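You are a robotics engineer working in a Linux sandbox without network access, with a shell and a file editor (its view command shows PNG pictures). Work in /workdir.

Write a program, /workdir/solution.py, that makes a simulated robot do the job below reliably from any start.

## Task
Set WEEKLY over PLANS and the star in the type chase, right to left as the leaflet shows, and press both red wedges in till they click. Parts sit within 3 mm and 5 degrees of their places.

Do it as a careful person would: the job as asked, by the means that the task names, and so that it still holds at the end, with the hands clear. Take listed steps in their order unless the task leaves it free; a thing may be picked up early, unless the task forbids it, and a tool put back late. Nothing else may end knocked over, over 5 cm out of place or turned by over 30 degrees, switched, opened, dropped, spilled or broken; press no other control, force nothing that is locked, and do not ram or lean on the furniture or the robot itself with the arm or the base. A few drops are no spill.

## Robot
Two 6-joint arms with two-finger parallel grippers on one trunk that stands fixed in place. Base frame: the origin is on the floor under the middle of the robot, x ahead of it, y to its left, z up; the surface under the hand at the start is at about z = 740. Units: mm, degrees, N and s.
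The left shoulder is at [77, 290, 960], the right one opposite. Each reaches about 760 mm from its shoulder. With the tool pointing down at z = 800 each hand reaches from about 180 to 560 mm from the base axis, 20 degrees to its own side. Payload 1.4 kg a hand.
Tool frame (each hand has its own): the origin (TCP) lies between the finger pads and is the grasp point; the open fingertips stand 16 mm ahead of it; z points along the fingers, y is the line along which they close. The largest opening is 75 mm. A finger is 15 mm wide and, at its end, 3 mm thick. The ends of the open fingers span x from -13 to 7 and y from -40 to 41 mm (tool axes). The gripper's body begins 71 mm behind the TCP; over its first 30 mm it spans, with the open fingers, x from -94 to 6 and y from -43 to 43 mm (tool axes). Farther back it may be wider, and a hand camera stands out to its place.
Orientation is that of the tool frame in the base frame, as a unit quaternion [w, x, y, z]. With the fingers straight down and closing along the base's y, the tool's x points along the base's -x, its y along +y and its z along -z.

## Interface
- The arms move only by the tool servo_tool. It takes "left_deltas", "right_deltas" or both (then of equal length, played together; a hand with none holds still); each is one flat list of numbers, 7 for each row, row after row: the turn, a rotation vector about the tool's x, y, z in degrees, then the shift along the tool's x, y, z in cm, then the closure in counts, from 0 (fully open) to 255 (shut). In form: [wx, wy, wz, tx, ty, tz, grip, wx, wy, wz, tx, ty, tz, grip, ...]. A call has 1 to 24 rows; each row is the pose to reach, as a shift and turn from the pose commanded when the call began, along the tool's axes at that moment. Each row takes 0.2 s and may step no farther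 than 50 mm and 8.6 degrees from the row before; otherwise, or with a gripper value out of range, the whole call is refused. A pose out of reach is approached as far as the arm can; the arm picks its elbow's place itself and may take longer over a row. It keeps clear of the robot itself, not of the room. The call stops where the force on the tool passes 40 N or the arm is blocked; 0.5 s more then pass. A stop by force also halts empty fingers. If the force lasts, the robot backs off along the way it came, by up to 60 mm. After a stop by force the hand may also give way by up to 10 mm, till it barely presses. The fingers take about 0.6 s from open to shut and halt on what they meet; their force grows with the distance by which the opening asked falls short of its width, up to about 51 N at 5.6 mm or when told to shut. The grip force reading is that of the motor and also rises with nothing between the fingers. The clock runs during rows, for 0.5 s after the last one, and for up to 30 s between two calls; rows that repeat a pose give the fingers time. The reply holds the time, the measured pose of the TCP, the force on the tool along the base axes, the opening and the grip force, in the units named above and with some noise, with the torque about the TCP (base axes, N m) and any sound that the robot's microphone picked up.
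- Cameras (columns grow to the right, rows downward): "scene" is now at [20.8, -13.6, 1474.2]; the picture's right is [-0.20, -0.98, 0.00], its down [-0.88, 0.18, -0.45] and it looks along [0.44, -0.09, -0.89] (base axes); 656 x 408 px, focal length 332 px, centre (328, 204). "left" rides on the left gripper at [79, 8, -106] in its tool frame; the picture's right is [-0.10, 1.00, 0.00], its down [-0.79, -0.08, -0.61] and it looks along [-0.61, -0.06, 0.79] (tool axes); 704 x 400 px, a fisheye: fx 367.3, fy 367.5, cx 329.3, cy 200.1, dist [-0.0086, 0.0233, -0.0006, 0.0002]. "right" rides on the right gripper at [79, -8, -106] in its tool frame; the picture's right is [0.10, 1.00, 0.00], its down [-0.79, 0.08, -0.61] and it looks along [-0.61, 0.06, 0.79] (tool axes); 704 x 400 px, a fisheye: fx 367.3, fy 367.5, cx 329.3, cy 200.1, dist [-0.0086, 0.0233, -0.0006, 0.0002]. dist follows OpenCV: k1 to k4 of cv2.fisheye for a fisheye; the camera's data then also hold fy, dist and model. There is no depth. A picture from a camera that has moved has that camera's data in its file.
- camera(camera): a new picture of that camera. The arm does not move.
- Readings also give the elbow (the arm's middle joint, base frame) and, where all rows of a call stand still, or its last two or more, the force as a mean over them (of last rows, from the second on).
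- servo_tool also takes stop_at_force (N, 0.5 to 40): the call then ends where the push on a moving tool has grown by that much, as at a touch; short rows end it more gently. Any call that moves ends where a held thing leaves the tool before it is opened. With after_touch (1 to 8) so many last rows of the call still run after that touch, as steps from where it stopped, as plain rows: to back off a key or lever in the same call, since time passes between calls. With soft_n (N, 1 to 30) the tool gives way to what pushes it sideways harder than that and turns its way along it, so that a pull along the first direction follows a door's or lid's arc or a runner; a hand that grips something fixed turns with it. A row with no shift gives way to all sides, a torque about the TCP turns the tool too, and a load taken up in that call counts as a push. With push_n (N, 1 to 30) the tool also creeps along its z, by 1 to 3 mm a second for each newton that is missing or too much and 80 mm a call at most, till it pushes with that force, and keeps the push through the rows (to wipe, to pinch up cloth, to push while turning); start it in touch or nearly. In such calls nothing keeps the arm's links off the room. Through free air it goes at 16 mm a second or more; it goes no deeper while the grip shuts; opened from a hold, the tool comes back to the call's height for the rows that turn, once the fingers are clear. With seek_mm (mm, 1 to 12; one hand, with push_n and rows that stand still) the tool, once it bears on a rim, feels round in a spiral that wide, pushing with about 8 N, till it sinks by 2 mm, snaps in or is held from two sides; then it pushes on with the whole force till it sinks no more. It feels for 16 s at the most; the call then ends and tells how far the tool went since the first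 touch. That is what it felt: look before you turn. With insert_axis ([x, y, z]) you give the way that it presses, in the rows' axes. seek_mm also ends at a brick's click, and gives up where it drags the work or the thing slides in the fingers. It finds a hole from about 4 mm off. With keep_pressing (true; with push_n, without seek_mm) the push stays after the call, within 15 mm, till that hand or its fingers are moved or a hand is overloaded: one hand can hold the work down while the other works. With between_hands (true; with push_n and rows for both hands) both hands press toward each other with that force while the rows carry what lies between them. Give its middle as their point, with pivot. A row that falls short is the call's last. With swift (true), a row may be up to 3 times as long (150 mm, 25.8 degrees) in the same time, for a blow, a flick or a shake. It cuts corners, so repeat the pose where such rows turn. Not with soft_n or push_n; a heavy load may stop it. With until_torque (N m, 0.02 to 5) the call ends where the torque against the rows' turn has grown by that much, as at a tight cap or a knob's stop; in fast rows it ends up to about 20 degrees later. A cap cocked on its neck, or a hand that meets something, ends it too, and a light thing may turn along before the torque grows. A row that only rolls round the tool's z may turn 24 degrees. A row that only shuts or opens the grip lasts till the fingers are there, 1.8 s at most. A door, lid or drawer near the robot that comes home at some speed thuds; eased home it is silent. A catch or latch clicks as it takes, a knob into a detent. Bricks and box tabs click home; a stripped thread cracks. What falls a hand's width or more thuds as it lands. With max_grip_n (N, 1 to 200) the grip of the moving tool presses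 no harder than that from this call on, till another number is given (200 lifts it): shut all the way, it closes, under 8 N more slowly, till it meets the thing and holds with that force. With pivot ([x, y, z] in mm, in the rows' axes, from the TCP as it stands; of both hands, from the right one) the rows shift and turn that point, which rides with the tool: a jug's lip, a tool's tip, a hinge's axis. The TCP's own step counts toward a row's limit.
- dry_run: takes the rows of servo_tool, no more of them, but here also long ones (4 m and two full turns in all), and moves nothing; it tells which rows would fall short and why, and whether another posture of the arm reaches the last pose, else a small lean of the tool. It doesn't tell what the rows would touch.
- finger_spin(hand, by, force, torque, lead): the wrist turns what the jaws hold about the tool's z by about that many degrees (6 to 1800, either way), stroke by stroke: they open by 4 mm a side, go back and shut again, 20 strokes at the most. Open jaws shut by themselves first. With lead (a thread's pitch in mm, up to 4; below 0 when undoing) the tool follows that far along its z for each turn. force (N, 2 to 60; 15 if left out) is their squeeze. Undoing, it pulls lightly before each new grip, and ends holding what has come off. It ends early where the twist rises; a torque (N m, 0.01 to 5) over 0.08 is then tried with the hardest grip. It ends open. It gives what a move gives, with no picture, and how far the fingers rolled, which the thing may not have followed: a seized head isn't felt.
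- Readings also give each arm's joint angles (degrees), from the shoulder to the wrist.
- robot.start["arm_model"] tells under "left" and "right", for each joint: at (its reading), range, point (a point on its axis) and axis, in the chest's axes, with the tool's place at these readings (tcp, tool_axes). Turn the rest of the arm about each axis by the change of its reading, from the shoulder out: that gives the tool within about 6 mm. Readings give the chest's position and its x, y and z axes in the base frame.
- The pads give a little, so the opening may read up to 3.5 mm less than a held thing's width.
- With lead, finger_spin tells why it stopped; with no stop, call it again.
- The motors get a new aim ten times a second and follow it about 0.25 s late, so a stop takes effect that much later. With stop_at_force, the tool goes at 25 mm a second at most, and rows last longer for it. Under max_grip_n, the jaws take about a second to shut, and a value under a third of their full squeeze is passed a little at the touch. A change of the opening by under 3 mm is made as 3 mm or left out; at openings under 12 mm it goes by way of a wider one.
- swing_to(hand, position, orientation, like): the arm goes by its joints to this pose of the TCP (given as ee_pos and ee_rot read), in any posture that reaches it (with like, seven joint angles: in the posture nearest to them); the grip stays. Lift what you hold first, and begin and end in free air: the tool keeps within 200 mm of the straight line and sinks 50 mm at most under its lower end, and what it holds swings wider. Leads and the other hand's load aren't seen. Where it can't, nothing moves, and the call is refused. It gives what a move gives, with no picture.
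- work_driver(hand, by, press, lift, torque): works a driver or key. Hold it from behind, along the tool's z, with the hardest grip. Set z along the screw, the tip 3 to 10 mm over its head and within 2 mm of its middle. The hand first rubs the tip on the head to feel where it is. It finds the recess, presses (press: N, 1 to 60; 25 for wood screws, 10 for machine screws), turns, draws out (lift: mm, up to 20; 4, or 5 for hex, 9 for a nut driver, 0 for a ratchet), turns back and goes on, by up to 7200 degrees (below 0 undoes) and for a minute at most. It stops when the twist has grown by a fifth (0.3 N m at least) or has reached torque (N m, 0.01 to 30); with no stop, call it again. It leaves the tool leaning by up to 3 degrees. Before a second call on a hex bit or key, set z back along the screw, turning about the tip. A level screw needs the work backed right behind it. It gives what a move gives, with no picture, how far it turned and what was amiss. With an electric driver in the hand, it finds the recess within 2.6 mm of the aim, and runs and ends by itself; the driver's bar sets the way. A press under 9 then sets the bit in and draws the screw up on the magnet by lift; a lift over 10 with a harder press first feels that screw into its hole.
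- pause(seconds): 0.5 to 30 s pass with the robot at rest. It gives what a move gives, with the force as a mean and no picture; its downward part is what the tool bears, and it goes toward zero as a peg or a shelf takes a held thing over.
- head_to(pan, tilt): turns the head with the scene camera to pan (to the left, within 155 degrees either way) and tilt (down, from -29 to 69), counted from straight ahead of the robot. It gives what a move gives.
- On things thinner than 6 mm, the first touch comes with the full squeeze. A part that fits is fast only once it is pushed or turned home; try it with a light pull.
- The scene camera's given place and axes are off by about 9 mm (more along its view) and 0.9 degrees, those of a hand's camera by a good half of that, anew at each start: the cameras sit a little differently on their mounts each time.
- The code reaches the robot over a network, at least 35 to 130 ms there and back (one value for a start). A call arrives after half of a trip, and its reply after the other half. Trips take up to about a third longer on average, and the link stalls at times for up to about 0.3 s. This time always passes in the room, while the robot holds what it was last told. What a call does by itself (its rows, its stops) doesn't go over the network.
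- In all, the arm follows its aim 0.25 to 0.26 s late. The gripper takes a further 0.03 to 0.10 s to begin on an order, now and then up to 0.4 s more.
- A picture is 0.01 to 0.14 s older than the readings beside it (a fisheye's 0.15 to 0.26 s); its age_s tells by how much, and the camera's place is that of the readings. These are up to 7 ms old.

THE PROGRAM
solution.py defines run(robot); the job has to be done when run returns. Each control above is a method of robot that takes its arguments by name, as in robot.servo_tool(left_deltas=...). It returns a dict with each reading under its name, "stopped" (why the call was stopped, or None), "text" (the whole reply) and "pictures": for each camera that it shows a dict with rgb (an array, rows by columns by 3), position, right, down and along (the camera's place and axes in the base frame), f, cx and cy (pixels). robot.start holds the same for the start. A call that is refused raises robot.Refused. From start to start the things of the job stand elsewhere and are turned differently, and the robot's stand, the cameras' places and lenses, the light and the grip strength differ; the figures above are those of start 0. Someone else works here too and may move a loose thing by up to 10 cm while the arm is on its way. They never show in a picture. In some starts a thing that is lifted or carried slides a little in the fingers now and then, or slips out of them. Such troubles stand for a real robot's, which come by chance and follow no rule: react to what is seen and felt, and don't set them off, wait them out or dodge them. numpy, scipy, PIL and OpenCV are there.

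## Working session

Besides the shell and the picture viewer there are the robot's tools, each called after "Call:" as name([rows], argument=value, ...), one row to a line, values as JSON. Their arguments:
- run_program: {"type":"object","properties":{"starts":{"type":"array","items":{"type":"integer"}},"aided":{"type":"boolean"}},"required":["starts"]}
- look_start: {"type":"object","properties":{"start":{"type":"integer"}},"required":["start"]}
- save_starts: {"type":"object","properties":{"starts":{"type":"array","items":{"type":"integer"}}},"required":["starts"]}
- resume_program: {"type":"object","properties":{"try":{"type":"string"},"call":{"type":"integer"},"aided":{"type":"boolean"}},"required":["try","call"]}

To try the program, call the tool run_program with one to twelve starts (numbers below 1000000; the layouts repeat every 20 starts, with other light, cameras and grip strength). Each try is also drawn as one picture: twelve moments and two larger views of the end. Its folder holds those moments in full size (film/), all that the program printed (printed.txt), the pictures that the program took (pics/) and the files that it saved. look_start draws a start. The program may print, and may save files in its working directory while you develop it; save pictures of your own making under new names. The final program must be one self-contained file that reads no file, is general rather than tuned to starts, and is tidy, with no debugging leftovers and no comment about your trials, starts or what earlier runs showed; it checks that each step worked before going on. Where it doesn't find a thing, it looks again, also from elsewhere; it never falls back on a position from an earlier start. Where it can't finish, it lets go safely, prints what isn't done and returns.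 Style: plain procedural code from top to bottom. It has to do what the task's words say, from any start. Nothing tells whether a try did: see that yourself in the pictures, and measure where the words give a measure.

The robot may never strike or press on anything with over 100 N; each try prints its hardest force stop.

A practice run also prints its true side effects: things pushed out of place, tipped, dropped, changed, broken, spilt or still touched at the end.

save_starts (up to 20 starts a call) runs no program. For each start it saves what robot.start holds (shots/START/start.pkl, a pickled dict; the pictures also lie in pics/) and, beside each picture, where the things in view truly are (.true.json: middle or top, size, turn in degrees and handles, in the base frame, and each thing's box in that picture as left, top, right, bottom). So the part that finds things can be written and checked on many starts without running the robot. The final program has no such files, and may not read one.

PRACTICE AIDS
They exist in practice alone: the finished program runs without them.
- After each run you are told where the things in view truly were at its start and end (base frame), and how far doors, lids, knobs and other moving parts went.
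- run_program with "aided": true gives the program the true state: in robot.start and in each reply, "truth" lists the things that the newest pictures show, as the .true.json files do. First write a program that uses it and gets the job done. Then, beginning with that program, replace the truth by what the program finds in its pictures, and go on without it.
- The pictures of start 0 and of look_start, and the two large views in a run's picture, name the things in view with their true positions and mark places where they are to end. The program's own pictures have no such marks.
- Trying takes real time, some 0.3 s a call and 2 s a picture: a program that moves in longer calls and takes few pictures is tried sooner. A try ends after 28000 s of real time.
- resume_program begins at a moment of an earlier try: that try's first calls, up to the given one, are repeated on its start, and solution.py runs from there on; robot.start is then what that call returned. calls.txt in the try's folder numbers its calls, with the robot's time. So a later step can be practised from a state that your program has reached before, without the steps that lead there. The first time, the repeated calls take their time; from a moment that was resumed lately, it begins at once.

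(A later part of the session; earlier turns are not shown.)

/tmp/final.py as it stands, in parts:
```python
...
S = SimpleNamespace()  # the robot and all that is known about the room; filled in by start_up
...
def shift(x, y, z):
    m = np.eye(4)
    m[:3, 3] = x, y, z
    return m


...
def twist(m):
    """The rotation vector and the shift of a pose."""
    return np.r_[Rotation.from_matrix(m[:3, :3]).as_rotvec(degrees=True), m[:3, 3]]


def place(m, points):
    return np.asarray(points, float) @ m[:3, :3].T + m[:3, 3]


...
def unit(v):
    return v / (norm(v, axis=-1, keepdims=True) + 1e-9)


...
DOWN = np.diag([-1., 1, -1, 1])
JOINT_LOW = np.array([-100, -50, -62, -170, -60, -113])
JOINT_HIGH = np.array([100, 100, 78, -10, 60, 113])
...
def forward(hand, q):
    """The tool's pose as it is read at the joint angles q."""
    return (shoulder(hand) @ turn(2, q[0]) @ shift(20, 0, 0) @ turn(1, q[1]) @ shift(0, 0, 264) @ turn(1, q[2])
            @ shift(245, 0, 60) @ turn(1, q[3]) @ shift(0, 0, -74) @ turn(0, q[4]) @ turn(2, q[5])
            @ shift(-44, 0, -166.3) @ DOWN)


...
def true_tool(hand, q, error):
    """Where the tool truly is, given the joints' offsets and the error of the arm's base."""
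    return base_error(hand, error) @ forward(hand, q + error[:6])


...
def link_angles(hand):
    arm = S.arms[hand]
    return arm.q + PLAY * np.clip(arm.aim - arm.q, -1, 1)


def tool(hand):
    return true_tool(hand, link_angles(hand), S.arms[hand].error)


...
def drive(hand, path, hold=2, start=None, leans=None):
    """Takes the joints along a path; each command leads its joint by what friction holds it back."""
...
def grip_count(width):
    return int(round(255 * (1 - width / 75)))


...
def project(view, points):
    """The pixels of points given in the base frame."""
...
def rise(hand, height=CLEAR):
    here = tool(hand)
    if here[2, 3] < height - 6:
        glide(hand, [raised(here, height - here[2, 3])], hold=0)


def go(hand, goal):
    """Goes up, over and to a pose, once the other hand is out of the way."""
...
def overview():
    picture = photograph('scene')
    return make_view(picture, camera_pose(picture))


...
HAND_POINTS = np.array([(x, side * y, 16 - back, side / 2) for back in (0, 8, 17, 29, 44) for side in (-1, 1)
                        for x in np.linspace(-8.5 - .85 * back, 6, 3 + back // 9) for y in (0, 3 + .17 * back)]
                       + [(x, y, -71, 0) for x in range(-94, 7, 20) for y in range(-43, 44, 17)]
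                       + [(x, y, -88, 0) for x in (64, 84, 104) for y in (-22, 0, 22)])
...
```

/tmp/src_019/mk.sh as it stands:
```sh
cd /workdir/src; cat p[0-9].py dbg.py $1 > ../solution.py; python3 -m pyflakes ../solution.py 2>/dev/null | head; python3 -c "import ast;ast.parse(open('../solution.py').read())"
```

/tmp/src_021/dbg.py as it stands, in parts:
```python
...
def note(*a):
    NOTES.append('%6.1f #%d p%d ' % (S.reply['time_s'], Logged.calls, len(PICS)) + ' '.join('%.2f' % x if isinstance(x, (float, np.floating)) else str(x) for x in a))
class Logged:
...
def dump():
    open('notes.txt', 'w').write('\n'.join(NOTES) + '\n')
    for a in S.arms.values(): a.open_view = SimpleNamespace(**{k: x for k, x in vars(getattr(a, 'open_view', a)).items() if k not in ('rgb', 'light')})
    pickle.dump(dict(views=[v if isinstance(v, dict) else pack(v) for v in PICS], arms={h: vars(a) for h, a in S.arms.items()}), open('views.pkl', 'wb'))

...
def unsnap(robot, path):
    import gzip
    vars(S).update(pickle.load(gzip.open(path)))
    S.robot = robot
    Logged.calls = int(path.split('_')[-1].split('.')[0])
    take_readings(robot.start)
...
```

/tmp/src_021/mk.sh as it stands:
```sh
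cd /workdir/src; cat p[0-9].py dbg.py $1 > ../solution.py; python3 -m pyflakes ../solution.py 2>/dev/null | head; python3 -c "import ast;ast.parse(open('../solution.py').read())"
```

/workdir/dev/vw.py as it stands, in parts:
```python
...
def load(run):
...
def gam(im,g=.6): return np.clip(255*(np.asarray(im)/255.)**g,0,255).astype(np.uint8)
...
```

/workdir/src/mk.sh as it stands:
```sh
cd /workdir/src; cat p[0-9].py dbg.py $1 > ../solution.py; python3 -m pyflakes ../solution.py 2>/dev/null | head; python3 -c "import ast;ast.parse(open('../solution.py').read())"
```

```bash
cd /workdir; grep -v "survey\|!! " runs/022_start63/notes.txt | tail -28 | cut -c1-190; echo; grep -n "wedge" -A14 runs/022_start43/notes.txt | grep -v "stops so far: 1, the hardest at 40 N'\]" | head -30 | cut -c1-260; grep "out of reach" runs/022_start43/notes.txt | cut -c1-260; python3 dev/vw.py 022_start63 53,54,55,56 0.9
```

```text
1409.2 #666 p169 chase 0.78 283.09 [-0.   0.   0.  -0.2 -0.2 -1.3]
1448.0 #683 p176 inspect E left [(0.73, [-1, 0, 0], 34, -0.0), (0.73, [1, 0, 0], 34, -0.0), (0.68, [-1, 0, 0], 35, 0.03), (0.67, [1, 0, 0], 35, 0.02)]
1455.0 #686 p177 inspect E left [(1.32, [-1, 0, 0], 34, -0.0), (1.32, [1, 0, 0], 34, -0.0), (1.27, [-1, 0, 0], 35, -0.0), (1.26, [1, 0, 0], 35, -0.0)]
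1467.3 #690 p178 inspect E left [(2.16, [1, 0, 0], 34, 0.39), (2.11, [-1, 0, 0], 34, 0.39), (2.11, [1, 0, 0], 35, 0.39), (2.09, [-1, 0, 0], 35, 0.39)]
1467.3 #690 p178 ===== E  left 19.98 [-107.2  -33.8 -107.3  291.1  154.3  750.6] lean 39.95 [  7.9  -7.9  89.8 372.  248.  759. ]
1480.3 #694 p179 sight 0.55 [ 0.4 -0.7 -0.6  1.5 -0.4 -3.3] T[[106.2  -2.1   2.6   4.1] tilt 90]
1480.3 #694 p179 crowded inf
1480.3 #694 p179 ===== E  left 29.83 [-107.7  -35.  -106.8  288.2  152.8  752.1] lean 0.89 [-69.3 -69.3 -69.3 372.  248.  755.8]
1489.0 #698 p180 sight 0.76 [-0.3  0.4  0.7 -1.3  0.1  3.8] T[[106.3  -0.7   2.6   0.3] tilt 90]
1494.2 #701 p180 down [-0.8  0.1  0.   0.3  0.6  0.5]
1495.6 #702 p180 grip 22.30 [-0.8  0.1 -0.   0.3  0.8  0.3]
1504.1 #706 p180 put [-0.   0.3  0.1 -0.4 -0.8  0.1]
1512.1 #712 p182 inspect E left [(0.98, [-1, 0, 0], 89, 0.39), (0.98, [1, 0, 0], 89, 0.39), (0.86, [-1, 0, 0], 88, 0.39), (0.86, [1, 0, 0], 88, 0.39)]
1519.0 #715 p183 inspect E left [(1.58, [1, 0, 0], 89, -0.0), (1.58, [-1, 0, 0], 89, -0.0), (1.21, [1, 0, 0], 0, 0.39), (1.21, [-1, 0, 0], 0, 0.39)]
1530.9 #719 p184 inspect E left [(2.25, [1, 0, 0], 89, 0.39), (2.24, [-1, 0, 0], 89, 0.39), (1.62, [0, -1, 0], 88, 0.39), (1.59, [0, 1, 0], 88, 0.39)]
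1530.9 #719 p184 ===== E  left 12.70 [-70.2 -69.  -70.1 373.1 249.3 753.3] lean 40.22 [ -7.9  -7.9 -89.8 424.  252.  759. ]
1537.3 #721 p185 sight 0.24 [ 0.5  1.1  0.5  2.6 -0.9 -2.6] T[[128.    0.2   1.9  -0.8] tilt 90]
1545.5 #727 p185 down [-0.5 -0.4 -0.1  1.   0.5  0.4]
1547.0 #728 p185 grip 23.20 [-0.5 -0.4 -0.1  1.1  0.5  0.3]
1557.9 #733 p185 put [ 0.1  0.2  0.  -0.  -0.3  0.1]
1563.2 #737 p186 GAVE UP Traceback (most recent call last):
  File "solution.py", line 1867, in run
    set_all()
    ~~~~~~~^^
  File "solution.py", line 1847, in set_all
    raise RuntimeError(f'the {name} of {LINES[line]} could not be set')
RuntimeError: the E of WEEKLY could not be set


4: 116.2 #52 p21 survey right [208.   16.5 903.5] 91.81 blank S E wedge L L
5: 124.9 #55 p22 survey right [ 444.3 -493.1  903.5] 65.83 blank S E wedge L L R
6: 138.2 #60 p23 survey left [370.3 412.3 894.7] 37.79 blank S E wedge L L R wedge T W N
7: 143.7 #62 p24 survey left [384.5 310.6 938.4] 30.67 blank S E wedge L L R wedge T W P N Y
8: 146.9 #64 p25 survey left [224.  314.9 953.9] 24.05 blank S E L L R T W P N Y wedge wedge *
9: 152.3 #66 p26 survey left [208.7 -90.8 894.7] 16.34 L T W P N Y wedge wedge * M R S A K E blank L
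10: 160.3 #69 p27 survey left [313.2 471.7 894.7] 12.68 L P N Y wedge wedge * M R S A K E blank L W T
11: 172.4 #73 p28 survey right [ 366.  -414.9  903.5] 10.34 L P N Y wedge wedge * M S K E blank L W T A R
12: 184.8 #77 p29 survey right [ 318.1 -470.6  903.5] 11.88 L P N Y wedge wedge * M S K E blank L W T A R
13: 196.7 #81 p30 survey right [380.8 -20.4 903.5] 3.85 L P N Y wedge wedge * M S K E blank W T A R L
14: 202.6 #84 p31 survey right [ 446.9 -415.7  903.5] 3.41 L P N Y wedge wedge * M S E blank W T A L R K
15: 212.9 #88 p32 survey left [515.8 440.6 918.8] 2.57 L P N Y wedge wedge * M S E blank W T A L R K
16: 219.5 #91 p33 survey left [392.  470.  894.7] 1.41 L P N Y wedge wedge * M S E blank A L R K W T
17: 229.2 #94 p34 survey right [ 237.3 -389.1  903.5] 1.28 L P N Y wedge wedge * M S E blank A L R K W T
18- 242.5 #98 p35 chase 0.83 248.45 [-0.  -0.1  0.  -1.1  0.3 -0.4]
19- 242.5 #98 p35 slide chase [27.8  0.7  0. ] inf
20- 249.6 #101 p36 chase 0.81 196.91 [ 0.   0.3 -0.2  1.   1.   1.3]
21- 254.3 #104 p36 down [ 0.3 -0.7  0.3 -0.5 -1.   0.8]
22- 257.5 #106 p36 drag 0.00 [-4.   2.5  0.9 -1.5 -2.4  0.8] [-8.8, 0.8, 1.7]
23- 259.4 #107 p36 drag 1.50 [-3.9  2.5  0.8 -2.3 -2.8  1. ] [-8.5, -1.7, 1.1]
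24- 261.2 #108 p36 drag 3.00 [-3.9  2.4  0.9 -2.9 -3.   1. ] [-10.3, -1.1, -1.1]
25- 263.1 #109 p36 drag 4.50 [-3.   1.9  1.  -7.1 -7.9  0.8] [-10.4, 1.2, -1.0]
26- 264.9 #110 p36 drag 6.00 [ -1.9   1.2   0.7 -10.9 -13.1   0.4] [-9.2, -1.2, -8.8]
27- 266.8 #111 p36 drag 7.50 [ -1.7   0.9   0.7 -12.2 -14.    0.4] [-8.2, -1.2, -2.6]
28- 268.6 #112 p36 drag 9.00 [  0.1  -0.   -0.1 -17.5 -22.5   0.2] [-7.9, -0.5, -3.2]
29- 280.4 #118 p37 chase 0.75 322.09 [-0.2 -0.  -0.2 -2.2 -0.9 -1.2]
30- 280.4 #118 p37 slide chase [0.1 0.7 0. ] 1.55
31- 280.4 #118 p37 ===== W  left 0.67 [  0.1   0.2  61.5 317.1 433.3 758.1] lean 0.21 None
--
55: 371.8 #162 p45 survey right [291.2  18.4 903.5] 129.92 L wedge wedge * R K Y N P T M A L S
1198.1 #578 p119 !! servo_tool None ["left hand out of reach, approached as far as the arm can: row 2 (row 2: the arm would meet the robot's body; short by 7.0 mm and 1.0 degrees)", 'heard: snap']
1199.2 #579 p119 !! servo_tool None ["left hand out of reach, approached as far as the arm can: row 1 (row 1: the arm would meet the robot's body; short by 24.0 mm and 4.0 degrees)"]
1250.2 #608 p123 !! servo_tool None ["left hand out of reach, approached as far as the arm can: row 1 (row 1: the arm can't take that pose from this posture; short by 0.0 mm and 4.0 degrees)", 'stops so far: 1, the hardest at 40 N']
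```

View /workdir/v/a.png

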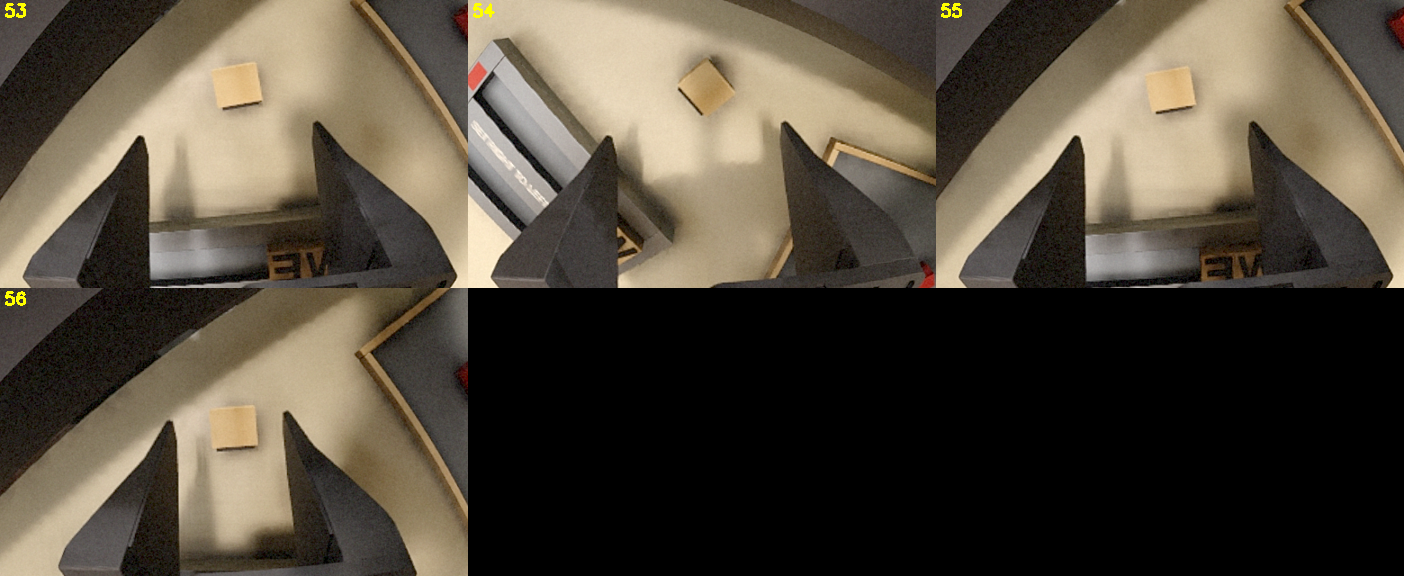

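```bash
cd /workdir; sed -n '204,214p' runs/022_start63/calls.txt | cut -c1-330; grep -A22 "===== wedge" runs/022_start43/notes.txt | grep -v "None \['stops so far: 1, the hardest at 40 N'\]" | cut -c1-230 | head -48
```

```text
204 454.9 s servo_tool
205 457.0 s servo_tool
206 457.2 s camera
207 459.4 s servo_tool
208 461.2 s servo_tool
209 462.5 s servo_tool
210 463.7 s servo_tool
211 464.9 s servo_tool
212 466.1 s servo_tool
213 467.4 s servo_tool
214 469.6 s servo_tool
1160.6 #558 p117 ===== wedge  left 3.33 [ -0.1   0.  -86.7 269.  265.1 757.2] lean 11.93 None
1167.2 #561 p118 sight 0.49 [ 0.   0.3 -0.2  0.1 -1.6 -0.3] T[[ 0.9  1.   2.5 -0.9] tilt 0]
1173.6 #565 p118 down [ 0.1 -0.1  0.2 -0.2 -0.4 -0.9]
1175.0 #566 p118 grip 23.10 [-0.3 -0.2  0.1 -0.7  0.6 -1.7]
1184.4 #570 p119 inhand 0.23 [-0.  0.  0.  1.  0.  0.] 0.26 [-0.   0.   0.   2.7 -0.  -0.6] T[[ 1.   1.5 -0.7  1.2] tilt 0]
1184.4 #570 p119 chase 0.91 139.24 [ 0.1 -0.1  0.  -0.5 -0.1  1.3]
1189.6 #573 p119 over [ 0.1 -0.1  0.   1.3 -0.7 -0.2]
1191.4 #574 p119 dip [ 9.5 -0.3  0.1  0.4  5.2  5.1] [0.6, -0.5, 6.0]
1194.8 #575 p119 home [ 0.5 -0.6  0.4  3.   1.2 -2.3] 7.41 [3.3, -2.8, 1.4]
1196.5 #576 p119 press 12 [-0.5 -0.7 -0.3 -2.7  1.8  2.6] [0.1, -1.3, 8.0]
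1198.1 #577 p119 press 17 [-0.9 -0.8 -0.2 -2.   3.5  4.2] [-0.3, 0.1, 15.1]
1198.1 #578 p119 !! servo_tool None ["left hand out of reach, approached as far as the arm can: row 2 (row 2: the arm would meet the robot's body; short by 7.0 mm and 1.0 degrees)", 'heard: snap']
1199.2 #578 p119 press 22 [-1.  -0.9 -0.3 -3.   4.4  5.6] [0.1, 0.3, 16.1]
1199.2 #579 p119 !! servo_tool None ["left hand out of reach, approached as far as the arm can: row 1 (row 1: the arm would meet the robot's body; short by 24.0 mm and 4.0 degrees)"]
1200.0 #580 p119 !! servo_tool stopped in row 1 (left hand): the force on the tool passed its limit at 40 N (the readings are from after the stop); the commanded pose is now the measured one ['stops so far: 1, the hardest at 40 N'
1200.9 #580 p119 opened [-1.3 -1.4 -0.4 -5.6  6.   5.8] [0.6, 0.0, 0.2]
1211.7 #586 p120 chase 0.75 171.25 [-0.  -0.1  0.2  0.1 -1.2 -0.5]
1211.7 #586 p120 RESULT P 0.52 [-0.  -0.  -0.1 -0.4 -0.1  0.2] 0.56 [ 0.8 -0.8 -0.6 -0.8  1.2  2.8] T[[ 0.  -1.1 -1.1  0.5] tilt 0]
--
1216.2 #588 p121 ===== wedge  left 1.66 [  0.    0.4  47.9 289.9 346.3 757.6] lean 0.35 None
1220.1 #590 p122 sight 0.62 [-0.1  0.4  0.3 -1.2  0.3  0.7] T[[-179.2    1.    -1.9   -2.3] tilt 0]
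1227.4 #595 p122 down [ 0.2 -0.2  0.1 -1.4 -0.8 -1.2]
1228.9 #596 p122 grip 23.10 [ 0.1 -0.4  0.1 -1.8 -1.  -1.6]
1234.8 #599 p123 inhand 0.68 [-0.  -0.   0.   0.4 -0.1  0. ] 0.68 [-0.  -0.   0.   0.4 -0.1  0. ] T[[-179.1    1.9    0.3   -0.5] tilt 2]
1234.8 #599 p123 chase 0.92 138.68 [ 0.1 -0.  -0.1 -0.   0.7 -0. ]
1240.0 #602 p123 over [-0.1 -0.1  0.1  1.7  0.3  2.3]
1241.8 #603 p123 dip [ 9.2  0.  -0.1 -0.9  2.7  7.3] [1.6, -1.5, 6.9]
1245.3 #604 p123 home [0.5 0.1 0.3 0.5 1.2 0.5] 6.81 [2.7, -2.7, 3.9]
```

View /workdir/runs/022_start63/film.png

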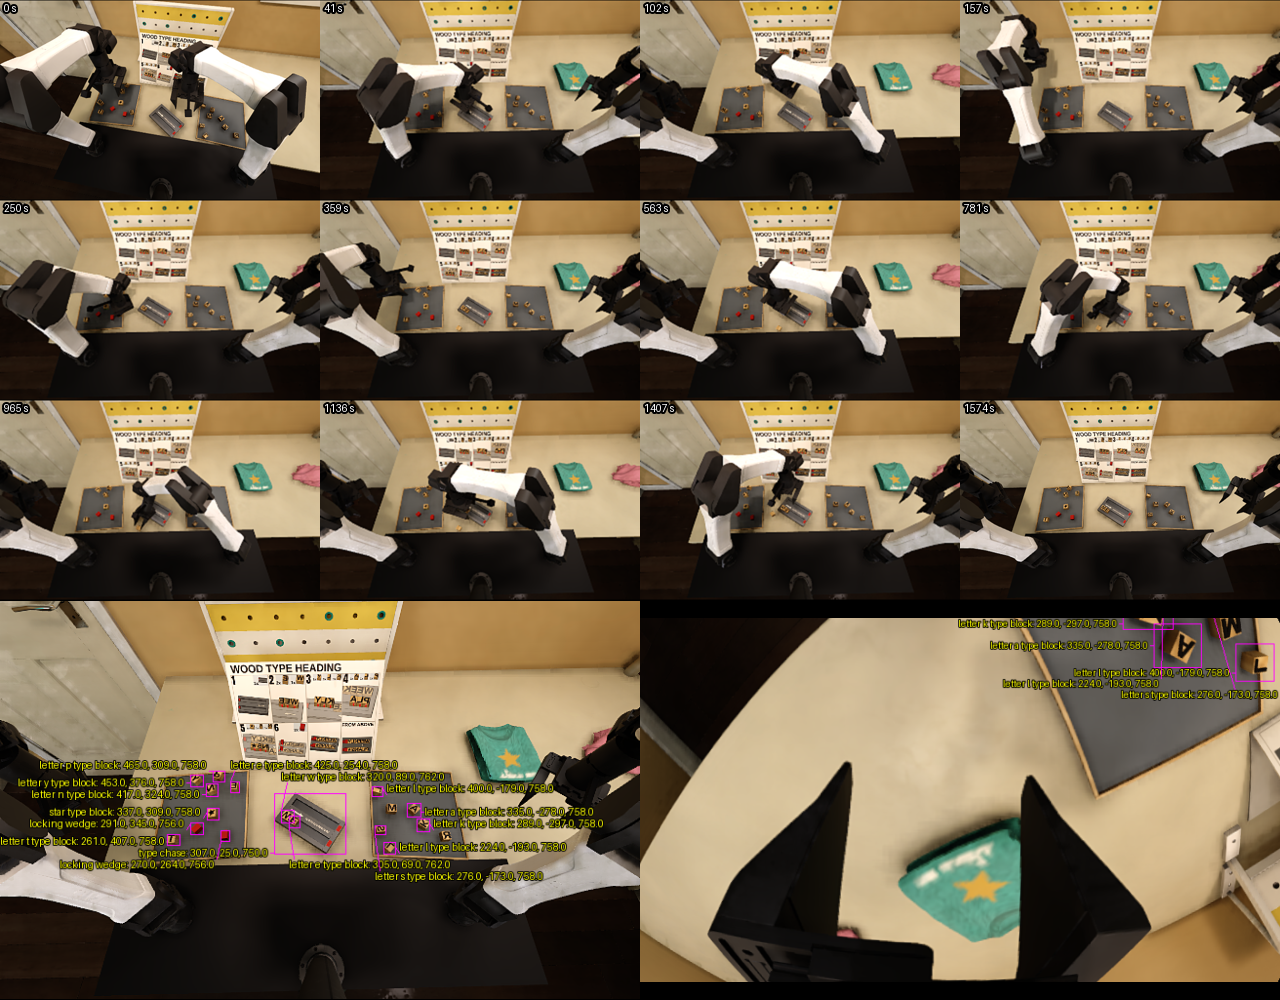

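```bash
cd /workdir; for s in 43 49 59; do echo == $s; grep -B5 -A3 "===== [^ ]* askew" runs/022_start$s/notes.txt | cut -c1-200; done; grep -A16 "===== wedge  left 1.66" runs/022_start43/notes.txt | grep -v "None \['stops so far: 1, the hardest at 40 N'\]" | cut -c1-200 | tail -3;  grep -v "None \['stops so far: 1, the hardest at 40 N'\]" runs/022_start43/notes.txt | grep -A9 "^1245.3" | cut -c1-200
```

```text
== 43
 592.8 #272 p63 grip 23.10 [ 0.3 -0.1 -0.3 -1.  -0.6 -0.5]
 594.2 #275 p63 TESTDROP [356.2, 42.2, 823.9]
 601.0 #277 p63 dropped 0.00 [359.2  50.9] T[[-0.1  0.2  3.5 52.6] tilt 90]
 607.3 #280 p64 chase 0.74 233.97 [ 0.1 -0.2 -0.1 -0.8  0.4 -0.9]
 609.7 #282 p65 chase 0.76 239.75 [-0.1 -0.  -0.  -0.4 -0.4  0.1]
 609.7 #282 p65 ===== P askew left 0.49 [  0.    0.   54.  357.6  54.3 761.5] lean 0.00 None
 617.7 #287 p66 down [-0.5 -0.1 -0.2 -0.6  0.8 -0.1]
 619.1 #288 p66 grip 22.30 [-0.5 -0.1 -0.2 -0.7  0.7  0. ]
 626.4 #292 p66 put [ 0.1 -0.4 -0.2 -1.8 -0.2 -2.3]
--
 996.3 #472 p99 grip 23.10 [ 0.4  0.7 -0.2  0.9  0.1  1.1]
 997.7 #475 p99 TESTDROP [300.0, -59.4, 816.6]
1006.3 #477 p99 dropped 0.00 [304.1 -48.7] T[[ -7.9 -56.3  12.4  52.9] tilt 0]
1011.8 #480 p100 chase 0.79 201.76 [-0.1 -0.4 -0.2  0.3 -0.2 -0.7]
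1013.9 #482 p101 chase 0.76 198.82 [-0.1 -0.1  0.  -0.5 -0.6 -0.7]
1013.9 #482 p101 ===== S askew left 0.73 [  0.    0.   54.  295.  -38.5 761.5] lean 0.00 None
1016.5 #484 p102 not there
1020.0 #486 p103 survey left [272.5  25.5 950.3] 19.02 T wedge blank M R * wedge S
1022.7 #488 p104 chase 0.75 203.73 [ 0.  -0.  -0.  -0.8  0.5 -0.5]
== 49
 531.4 #247 p65 survey right [ 175.3 -305.8  960.4] 0.92 wedge R L L M blank P T wedge A S Y N *
 539.0 #251 p67 survey right [ 333.1 -240.1  960.4] 18.50 wedge R L L M P T wedge A S Y N *
 542.3 #253 p68 survey right [ 333.1 -240.1  960.4] 61.11 wedge R L L M P T wedge A S Y N *
 549.0 #256 p69 survey right [ 529.4 -236.7  906.5] 23.29 wedge R L P T wedge A S Y N * L M blank
 555.0 #259 p70 chase 0.93 304.35 [ 0.2  0.1  0.1  0.3  0.7 -0.1]
 555.0 #259 p70 ===== K askew right 0.64 [  0.    0.  -34.8 479.7 -56.8 761.5] lean 0.00 None
 560.0 #261 p71 not there
 564.5 #263 p72 survey right [ 379.9 -114.3  946.5] 19.60 wedge R L P T wedge A S Y N * L M
 570.4 #265 p73 survey right [373.7 -55.7 904.8] 61.85 wedge R L P T wedge A S Y N * L M
== 59
 784.4 #392 p87 grip 23.20 [-0.4  0.  -0.2 -0.9  0.6  1.3]
 785.8 #395 p87 TESTDROP [469.4, -0.5, 823.5]
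 793.6 #397 p87 dropped 0.00 [472.2  11.5] T[[-0.9  5.4  0.4 49.5] tilt 56]
 796.6 #399 p88 chase 0.71 166.23 [-0.1 -0.   0.1  0.3  0.   0.3]
 799.0 #401 p89 chase 0.72 162.32 [ 0.  -0.1  0.   0.2 -0.  -0. ]
 799.0 #401 p89 ===== P askew left 2.39 [  0.    0.    7.5 476.3  14.2 761.5] lean 6.00 None
 807.4 #406 p90 down [-0.1 -0.2  0.1  0.9 -0.3 -0.8]
 809.3 #407 p90 grip 22.60 [  1.3   0.4  -0.1   0.6  -2.7 -10.5]
 817.4 #411 p90 put [ 0.3 -0.1 -0.  -0.9 -0.4 -6.4]
--
1232.1 #631 p125 RESULT E 0.57 [-1.   0.3 -0.3 -0.1 -0.2  0.2] 0.76 [-4.6  2.4  0.  -0.9 -0.6  1.5] T[[ 0.  -0.   0.2  0.5] tilt 0]
1232.1 #631 p125 RESULT K 0.57 [-0.2 -0.1 -0.5  0.  -0.3  0.2] 0.71 [-0.2 -2.1 -0.2 -0.4  0.1  2.9] T[[ 0.  -0.2 -0.3  0.5] tilt 0]
1232.1 #631 p125 RESULT L 0.58 [-0.6  0.3  0.  -0.2 -0.1  0.1] 0.77 [-4.7  1.9 -0.2 -0.8 -0.5  1.6] T[[ 0.  -0.2  0.2  0.5] tilt 0]
1232.1 #631 p125 RESULT Y 0.70 [-0.2 -0.6  0.2 -0.8 -0.1 -0.1] 0.78 [-4.5 -1.1 -0.3 -0.7 -0.7  0.3] T[[ 0.  -0.6 -0.3  0.5] tilt 0]
1234.4 #633 p126 chase 0.81 144.16 [-0.  -0.  -0.   0.2 -0.8 -0.7]
1234.4 #633 p126 ===== wedge askew left 4.00 [  0.    0.    7.5 470.3  94.1 761.5] lean 0.00 None
1238.3 #635 p127 not there
1243.0 #637 p128 inspect wedge left [(0.67, [0, 0, 1], -8, 0.0), (0.67, [0, 0, 1], -8, 0.0), (0.54, [0, 0, 1], -28, 0.0), (0.54, [0, 0, 1], -28, 0.0)]
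1243.0 #637 p128 ===== wedge  left 1.50 [ -0.    0.1 -86.  407.  327.  756.4] lean 0.08 None
1228.9 #596 p122 grip 23.10 [ 0.1 -0.4  0.1 -1.8 -1.  -1.6]
1234.8 #599 p123 inhand 0.68 [-0.  -0.   0.   0.4 -0.1  0. ] 0.68 [-0.  -0.   0.   0.4 -0.1  0. ] T[[-179.1    1.9    0.3   -0.5] tilt 2]
1234.8 #599 p123 chase 0.92 138.68 [ 0.1 -0.  -0.1 -0.   0.7 -0. ]
1245.3 #604 p123 home [0.5 0.1 0.3 0.5 1.2 0.5] 6.81 [2.7, -2.7, 3.9]
1246.9 #605 p123 press 12 [-0.5  0.1 -0.3  1.   2.1  0.7] [1.1, -0.8, 10.0]
1246.9 #606 p123 !! servo_tool None ['heard: snap', 'stops so far: 1, the hardest at 40 N']
1248.5 #606 p123 press 17 [-0.7  0.1 -0.3  0.3  2.6  2.6] [-0.7, -1.1, 16.6]
1250.2 #608 p123 !! servo_tool None ["left hand out of reach, approached as far as the arm can: row 1 (row 1: the arm can't take that pose from this posture; short by 0.0 mm and 4.0 degrees)", 'stops 
1251.6 #608 p123 opened [-0.3  0.2  0.   0.9  1.1  0.6] [-0.1, 0.3, 1.0]
1263.7 #615 p124 chase 0.69 145.67 [ 0.   0.   0.1  0.2  0.2 -0.6]
1263.7 #615 p124 RESULT W 0.77 [-0.5 -0.   0.3 -0.2 -0.4  0.1] 0.79 [-1.3  0.2  0.2 -0.3 -0.4  0.5] T[[ 0.  -0.1 -0.8  0.5] tilt 0]
1263.7 #615 p124 RESULT E 0.68 [-1.6  0.1  0.   0.2 -0.2  0.3] 0.74 [-2.2  0.9 -0.1 -0.1  0.   1.8] T[[ 0.  -0.1 -0.8  0.5] tilt 0]
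1263.7 #615 p124 RESULT E 0.61 [-0.9  0.1  0.2  0.4 -0.4  0.6] 0.67 [-1.6 -0.4  0.2  0.5  0.   2.8] T[[ 0.   0.3 -1.   0.5] tilt 0]
```

```bash
cd /workdir; python3 dev/vw.py 022_start49 65,69,70,71 0.9; cp v/a.png v/b.png; python3 dev/vw.py 022_start59 125,126,127 0.9;  cp v/a.png v/c.png; python3 dev/vw.py 022_start43 100,101,102,103 0.9; grep -A14 "^1022.7" runs/022_start43/notes.txt | cut -c1-200
```

```text
1022.7 #488 p104 chase 0.75 203.73 [ 0.  -0.  -0.  -0.8  0.5 -0.5]
1022.7 #488 p104 ===== S  right 7.81 [  0.2   0.1 121.1 289.4 -77.7 758.2] lean 6.07 None
1037.8 #493 p105 not there
1042.4 #495 p106 chase 0.81 134.45 [ 0.  -0.   0.   1.4  1.2  1. ]
1042.4 #495 p106 ===== S  left 3.88 [  0.4  -0.2 120.  284.8 -68.1 771.2] lean 0.40 None
1057.8 #500 p107 sight 0.68 [ 0.2  1.2 -0.  -1.9 -0.1  0.8] T[[-0.   1.3 -1.   0. ] tilt 0]
1065.4 #505 p107 down [ 0.  -0.2  0.  -1.4 -0.  -1.4]
1066.9 #506 p107 grip 23.10 [ 0.1 -0.1 -0.2 -1.3  0.4 -1.5]
1068.1 #509 p107 TESTDROP [305.3, -23.5, 823.5]
1076.1 #511 p107 dropped 0.00 [310.4 -12. ] T[[-0.   0.5  1.7 56. ] tilt 0]
1081.6 #514 p108 chase 0.77 202.72 [ 0.  -0.   0.  -0.7 -1.  -0.1]
1083.8 #516 p109 chase 0.79 205.54 [-0.1  0.1  0.1  0.5 -0.8 -0.7]
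1083.8 #516 p109 ===== S  left 1.83 [  0.    0.   54.5 312.2 -10.9 761.8] lean 12.03 None
1090.5 #519 p110 sight 0.68 [-0.1 -0.  -0.6 -0.3  1.  -0.5] T[[ 0.  -0.5 -0.1  0.7] tilt 0]
1094.0 #521 p110 down [ 0.3  0.   0.1 -0.2 -1.  -0.7]
1095.4 #522 p110 grip 23.10 [-0.2  0.1 -0.   0.1  1.4 -0.6]
```

View /workdir/v/b.png

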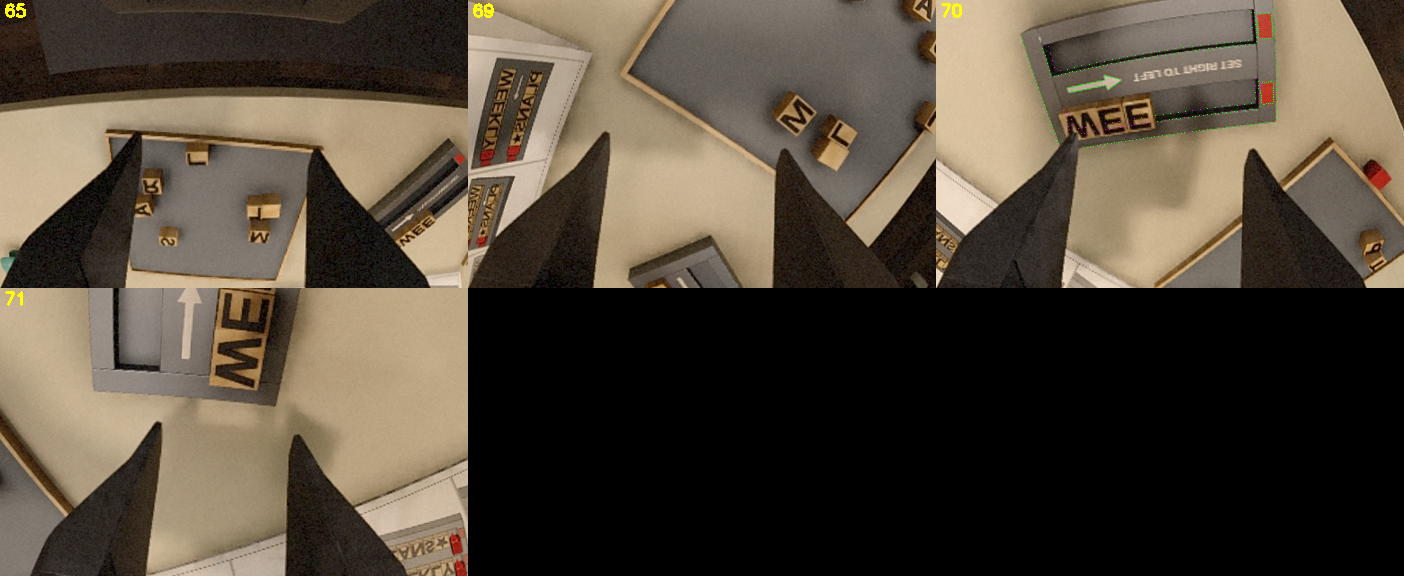

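View /workdir/v/c.png

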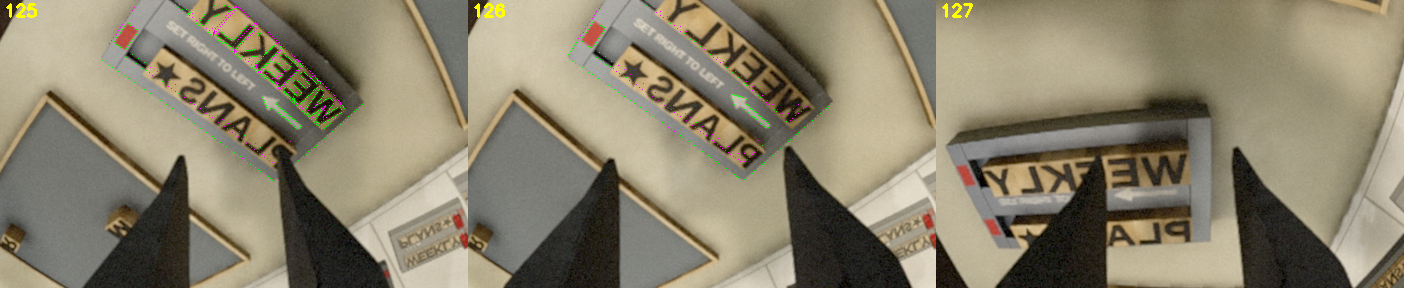

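View /workdir/v/a.png

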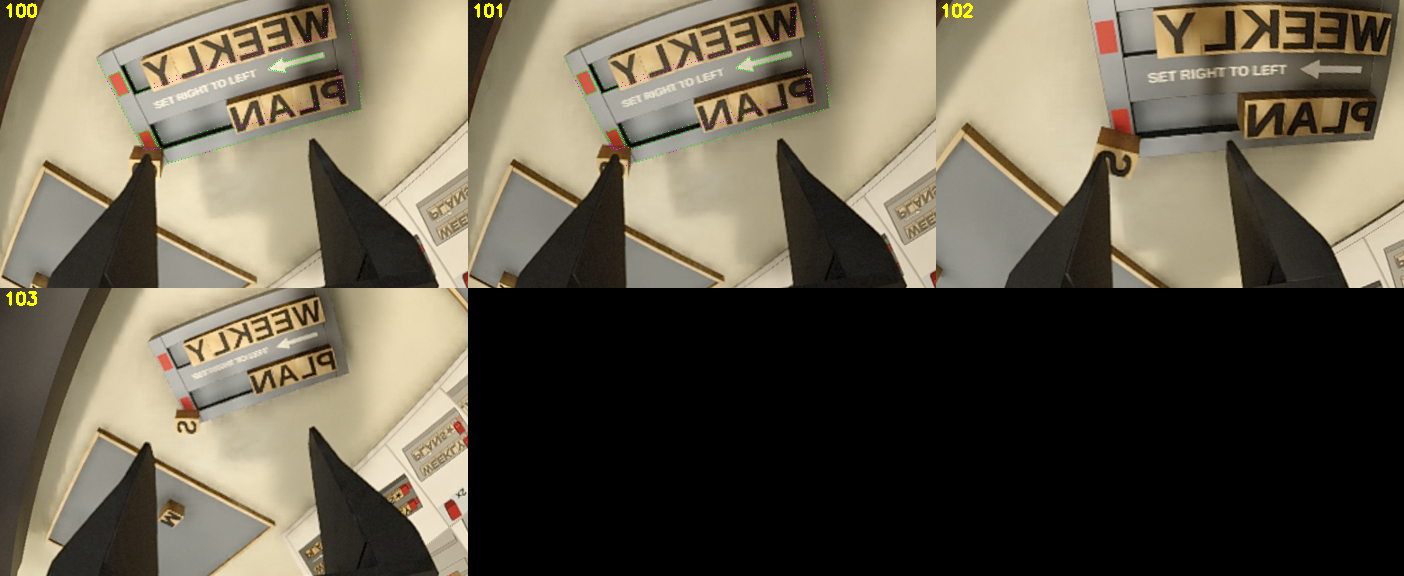

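```bash
cd /workdir; ls runs/022_start63/ | grep snap; cat > src/x10.py <<'E'
def run(robot):
    robot = Logged(robot)
    try:
        import glob
        unsnap(robot, glob.glob('/workdir/runs/022_start63/snap_W10*')[0])
        hand = 'left'
        rise(hand, 900)
        rng = np.random.default_rng(0); cam = np.array([21, -14, 1474]); opts = []
        for _ in range(40000):
            q = rng.uniform(JOINT_LOW + 10, JOINT_HIGH - 10); m = forward(hand, q); p = place(m, (-40, 0, -60))
            if 230 < p[0] < 380 and abs(p[1]) < 150 and p[2] > 1000 and m[0, 3] < 450 and m[2, 3] > 950:
                opts.append((abs(unit(cam - p) @ m[:3, 1]) - norm(cam - p) / 3000, q))
        q = max(opts, key=lambda o: o[0])[1]
        goal = true_tool(hand, q, S.arms[hand].error)
        S.arms[hand].grip = grip_count(36)
        a = link_angles(hand)
        drive(hand, [a + (q - a) * t for t in np.linspace(0, 1, 30)[1:]], 4)
        robot.head_to(pan=0, tilt=55)
        v = overview(); v.tool = tool(hand)
        note('pose', twist(v.tool))
        drive(hand, [q + (a - q) * t for t in np.linspace(0, 1, 30)[1:]], 4)
        # out of reach
        go(hand, shift(300, 60, 800) @ DOWN)
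        for d in (14, -14, 14, -7):
            r = robot.servo_tool(left_deltas=sum([[0, 0, 0, d * t, 0, 0, 0] for t in (.25, .5, .75, 1, 1, 1)], []))
            note('oor', d, r['left_ee_pos'], [k for k in r if 'reach' in k])
    finally: dump()
E
sh src/mk.sh x10.py
```

```text
snap_E11_110.pkl.gz
snap_E12_145.pkl.gz
snap_W10_91.pkl.gz
```

Call:
resume_program(try="022_start63", call=91, aided=true)

```text
start 63: the program ran to its end; ended at 237 s after 12 calls; force stops 0; side effects: none; picture: runs/023_start63/film.png
truly, at the start (base frame, mm): type chase middle [278.0, 25.0, 750.0], turned 55.0 degrees; letter w type block middle [317.0, 431.0, 758.0], turned 62.0 degrees; letter e type block middle [382.0, -230.0, 758.0], turned 84.0 degrees; letter e type block middle [289.0, 227.0, 758.0], turned 116.0 degrees; letter k type block middle [289.0, -297.0, 758.0], turned 142.0 degrees; letter l type block middle [400.0, -179.0, 758.0], turned -19.0 degrees; letter y type block middle [453.0, 376.0, 758.0], turned -129.0 degrees; letter p type block middle [465.0, 309.0, 758.0], turned 71.0 degrees; letter l type block middle [224.0, -193.0, 758.0], turned 45.0 degrees; letter a type block middle [335.0, -278.0, 758.0], turned -139.0 degrees; letter n type block middle [417.0, 324.0, 758.0], turned -67.0 degrees; letter s type block middle [276.0, -173.0, 758.0], turned -177.0 degrees; star type block middle [337.0, 309.0, 758.0], turned 6.0 degrees; locking wedge middle [291.0, 345.0, 756.0], turned -131.0 degrees; locking wedge middle [270.0, 264.0, 756.0], turned -86.0 degrees; first type tray middle [344.0, 340.0, 745.0], turned -86.0 degrees
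truly, at the end (base frame, mm): type chase middle [307.0, 24.0, 750.0], turned 55.0 degrees; letter e type block middle [382.0, -230.0, 758.0], turned 84.0 degrees; letter e type block middle [289.0, 227.0, 758.0], turned 116.0 degrees; letter k type block middle [289.0, -297.0, 758.0], turned 142.0 degrees; letter l type block middle [400.0, -179.0, 758.0], turned -19.0 degrees; letter p type block middle [465.0, 309.0, 758.0], turned 71.0 degrees; letter l type block middle [224.0, -193.0, 758.0], turned 45.0 degrees; letter a type block middle [335.0, -278.0, 758.0], turned -139.0 degrees; letter n type block middle [417.0, 324.0, 758.0], turned -67.0 degrees; letter s type block middle [276.0, -173.0, 758.0], turned -177.0 degrees; star type block middle [337.0, 309.0, 758.0], turned 6.0 degrees; locking wedge middle [291.0, 345.0, 756.0], turned -131.0 degrees; locking wedge middle [270.0, 264.0, 756.0], turned -86.0 degrees; letter r type block middle [253.0, -352.0, 758.0], turned -89.0 degrees; second type tray middle [335.0, -285.0, 745.0], turned -94.0 degrees; letter m type block middle [340.0, -213.0, 758.0], turned -95.0 degrees
```

```bash
cd /workdir; cut -c1-250 runs/023_start63/notes.txt | grep -v '!!'; cat > dev/t21.py <<'E'
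from vw import *
V=load('023_start63'); v=V[len(V)-1]; s=4
c=project(v,place(v.tool,(-30,0,-90))).astype(int); x0,y0=max(0,c[0]-150),max(0,c[1]-120)
im=cv2.resize(gam(v.rgb[y0:y0+240,x0:x0+300],.45),None,fx=s,fy=s,interpolation=cv2.INTER_CUBIC)
P=HAND_POINTS[:,:3]+np.outer(HAND_POINTS[:,3],[0,36,0])
for p in project(v,place(v.tool,P)): cv2.circle(im,tuple(((p-[x0,y0]+.5)*s).astype(int).tolist()),2,(0,255,0),-1)
for x in range(-140,121,20):
    for z in range(-260,21,20):
        p=project(v,place(v.tool,(x,0,z))); cv2.circle(im,tuple(((p-[x0,y0]+.5)*s).astype(int).tolist()),1 if x%100 or z%100 else 3,(255,0,255),-1)
cv2.imwrite('/workdir/v/a.png',im[:,:,::-1]); print(inv(v.tool)@v.camera)
E
cd dev; python3 t21.py
```

```text
 217.4 #96 p1 pose [  45.7   78.1  -87.8  245.   -75.7 1376.6]
 230.2 #100 p1 oor 14 [170.6, 59.1, 788.2] ['left hand out of reach, approached as far as the arm can']
 230.2 #101 p1 oor -14 [318.4, 56.1, 797.8] []
 230.2 #102 p1 oor 14 [176.6, 60.3, 787.4] []
 230.2 #103 p1 oor -7 [243.0, 55.6, 795.1] []
[[   0.21    0.83    0.52  -32.73]
 [  -0.02   -0.53    0.85 -235.77]
 [   0.98   -0.19   -0.09  -75.35]
 [   0.      0.      0.      1.  ]]
```

View /workdir/v/a.png

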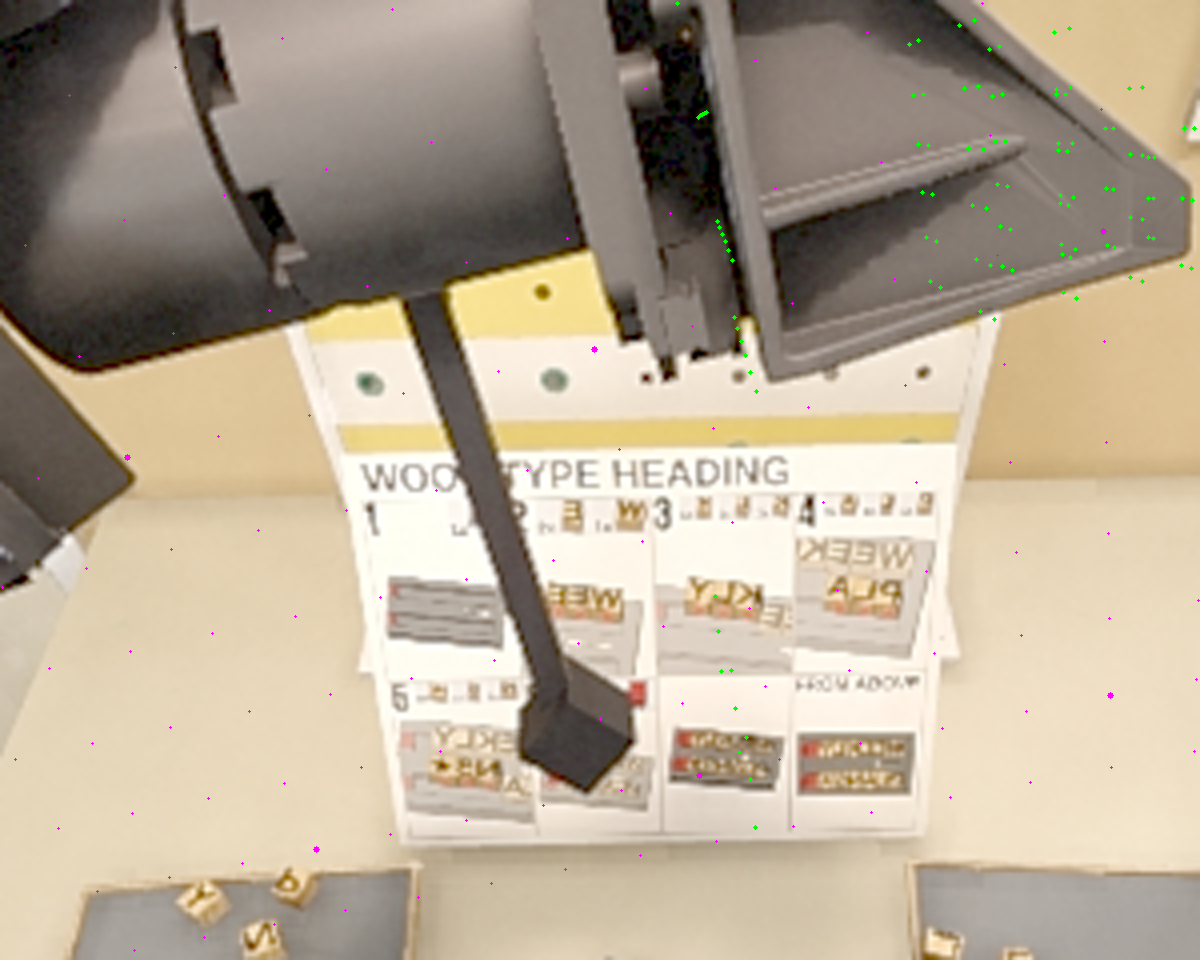

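```bash
cd /workdir/dev; sed -i 's/x0,y0=max(0,c\[0\]-150),max(0,c\[1\]-120)/x0,y0=max(0,c[0]-150),0/' t21.py; python3 t21.py
```

```text
[[   0.21    0.83    0.52  -32.73]
 [  -0.02   -0.53    0.85 -235.77]
 [   0.98   -0.19   -0.09  -75.35]
 [   0.      0.      0.      1.  ]]
```

View /workdir/v/a.png

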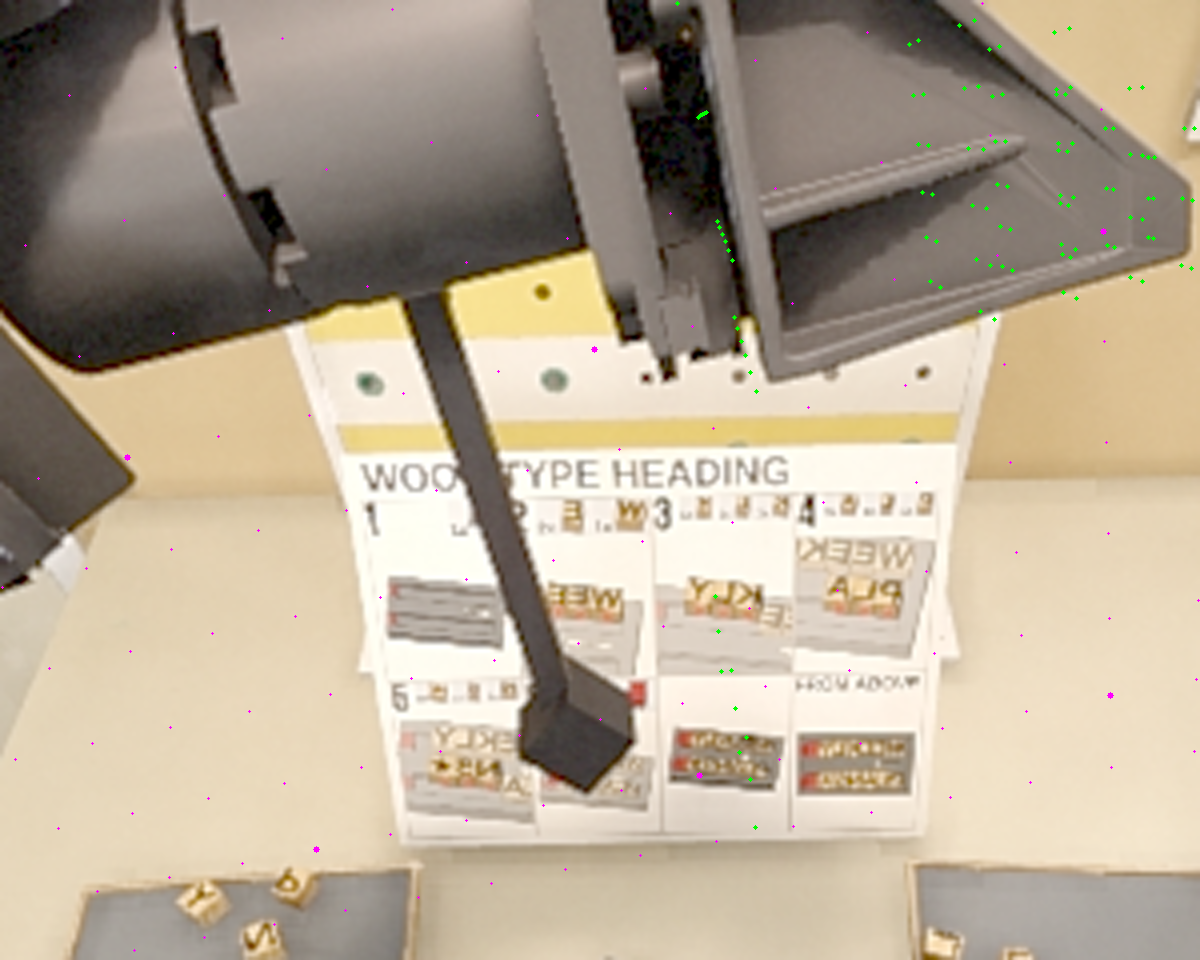

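```bash
cd /workdir; sed -i 's/robot.head_to(pan=0, tilt=55)/robot.head_to(pan=-15, tilt=22)/' src/x10.py; python3 - <<'E'
t=open('/workdir/src/x10.py').read(); a=t.index('        # out of reach'); b=t.index('    finally')
open('/workdir/src/x10.py','w').write(t[:a]+t[b:])
E
sh src/mk.sh x10.py
```

```text
(no output)
```

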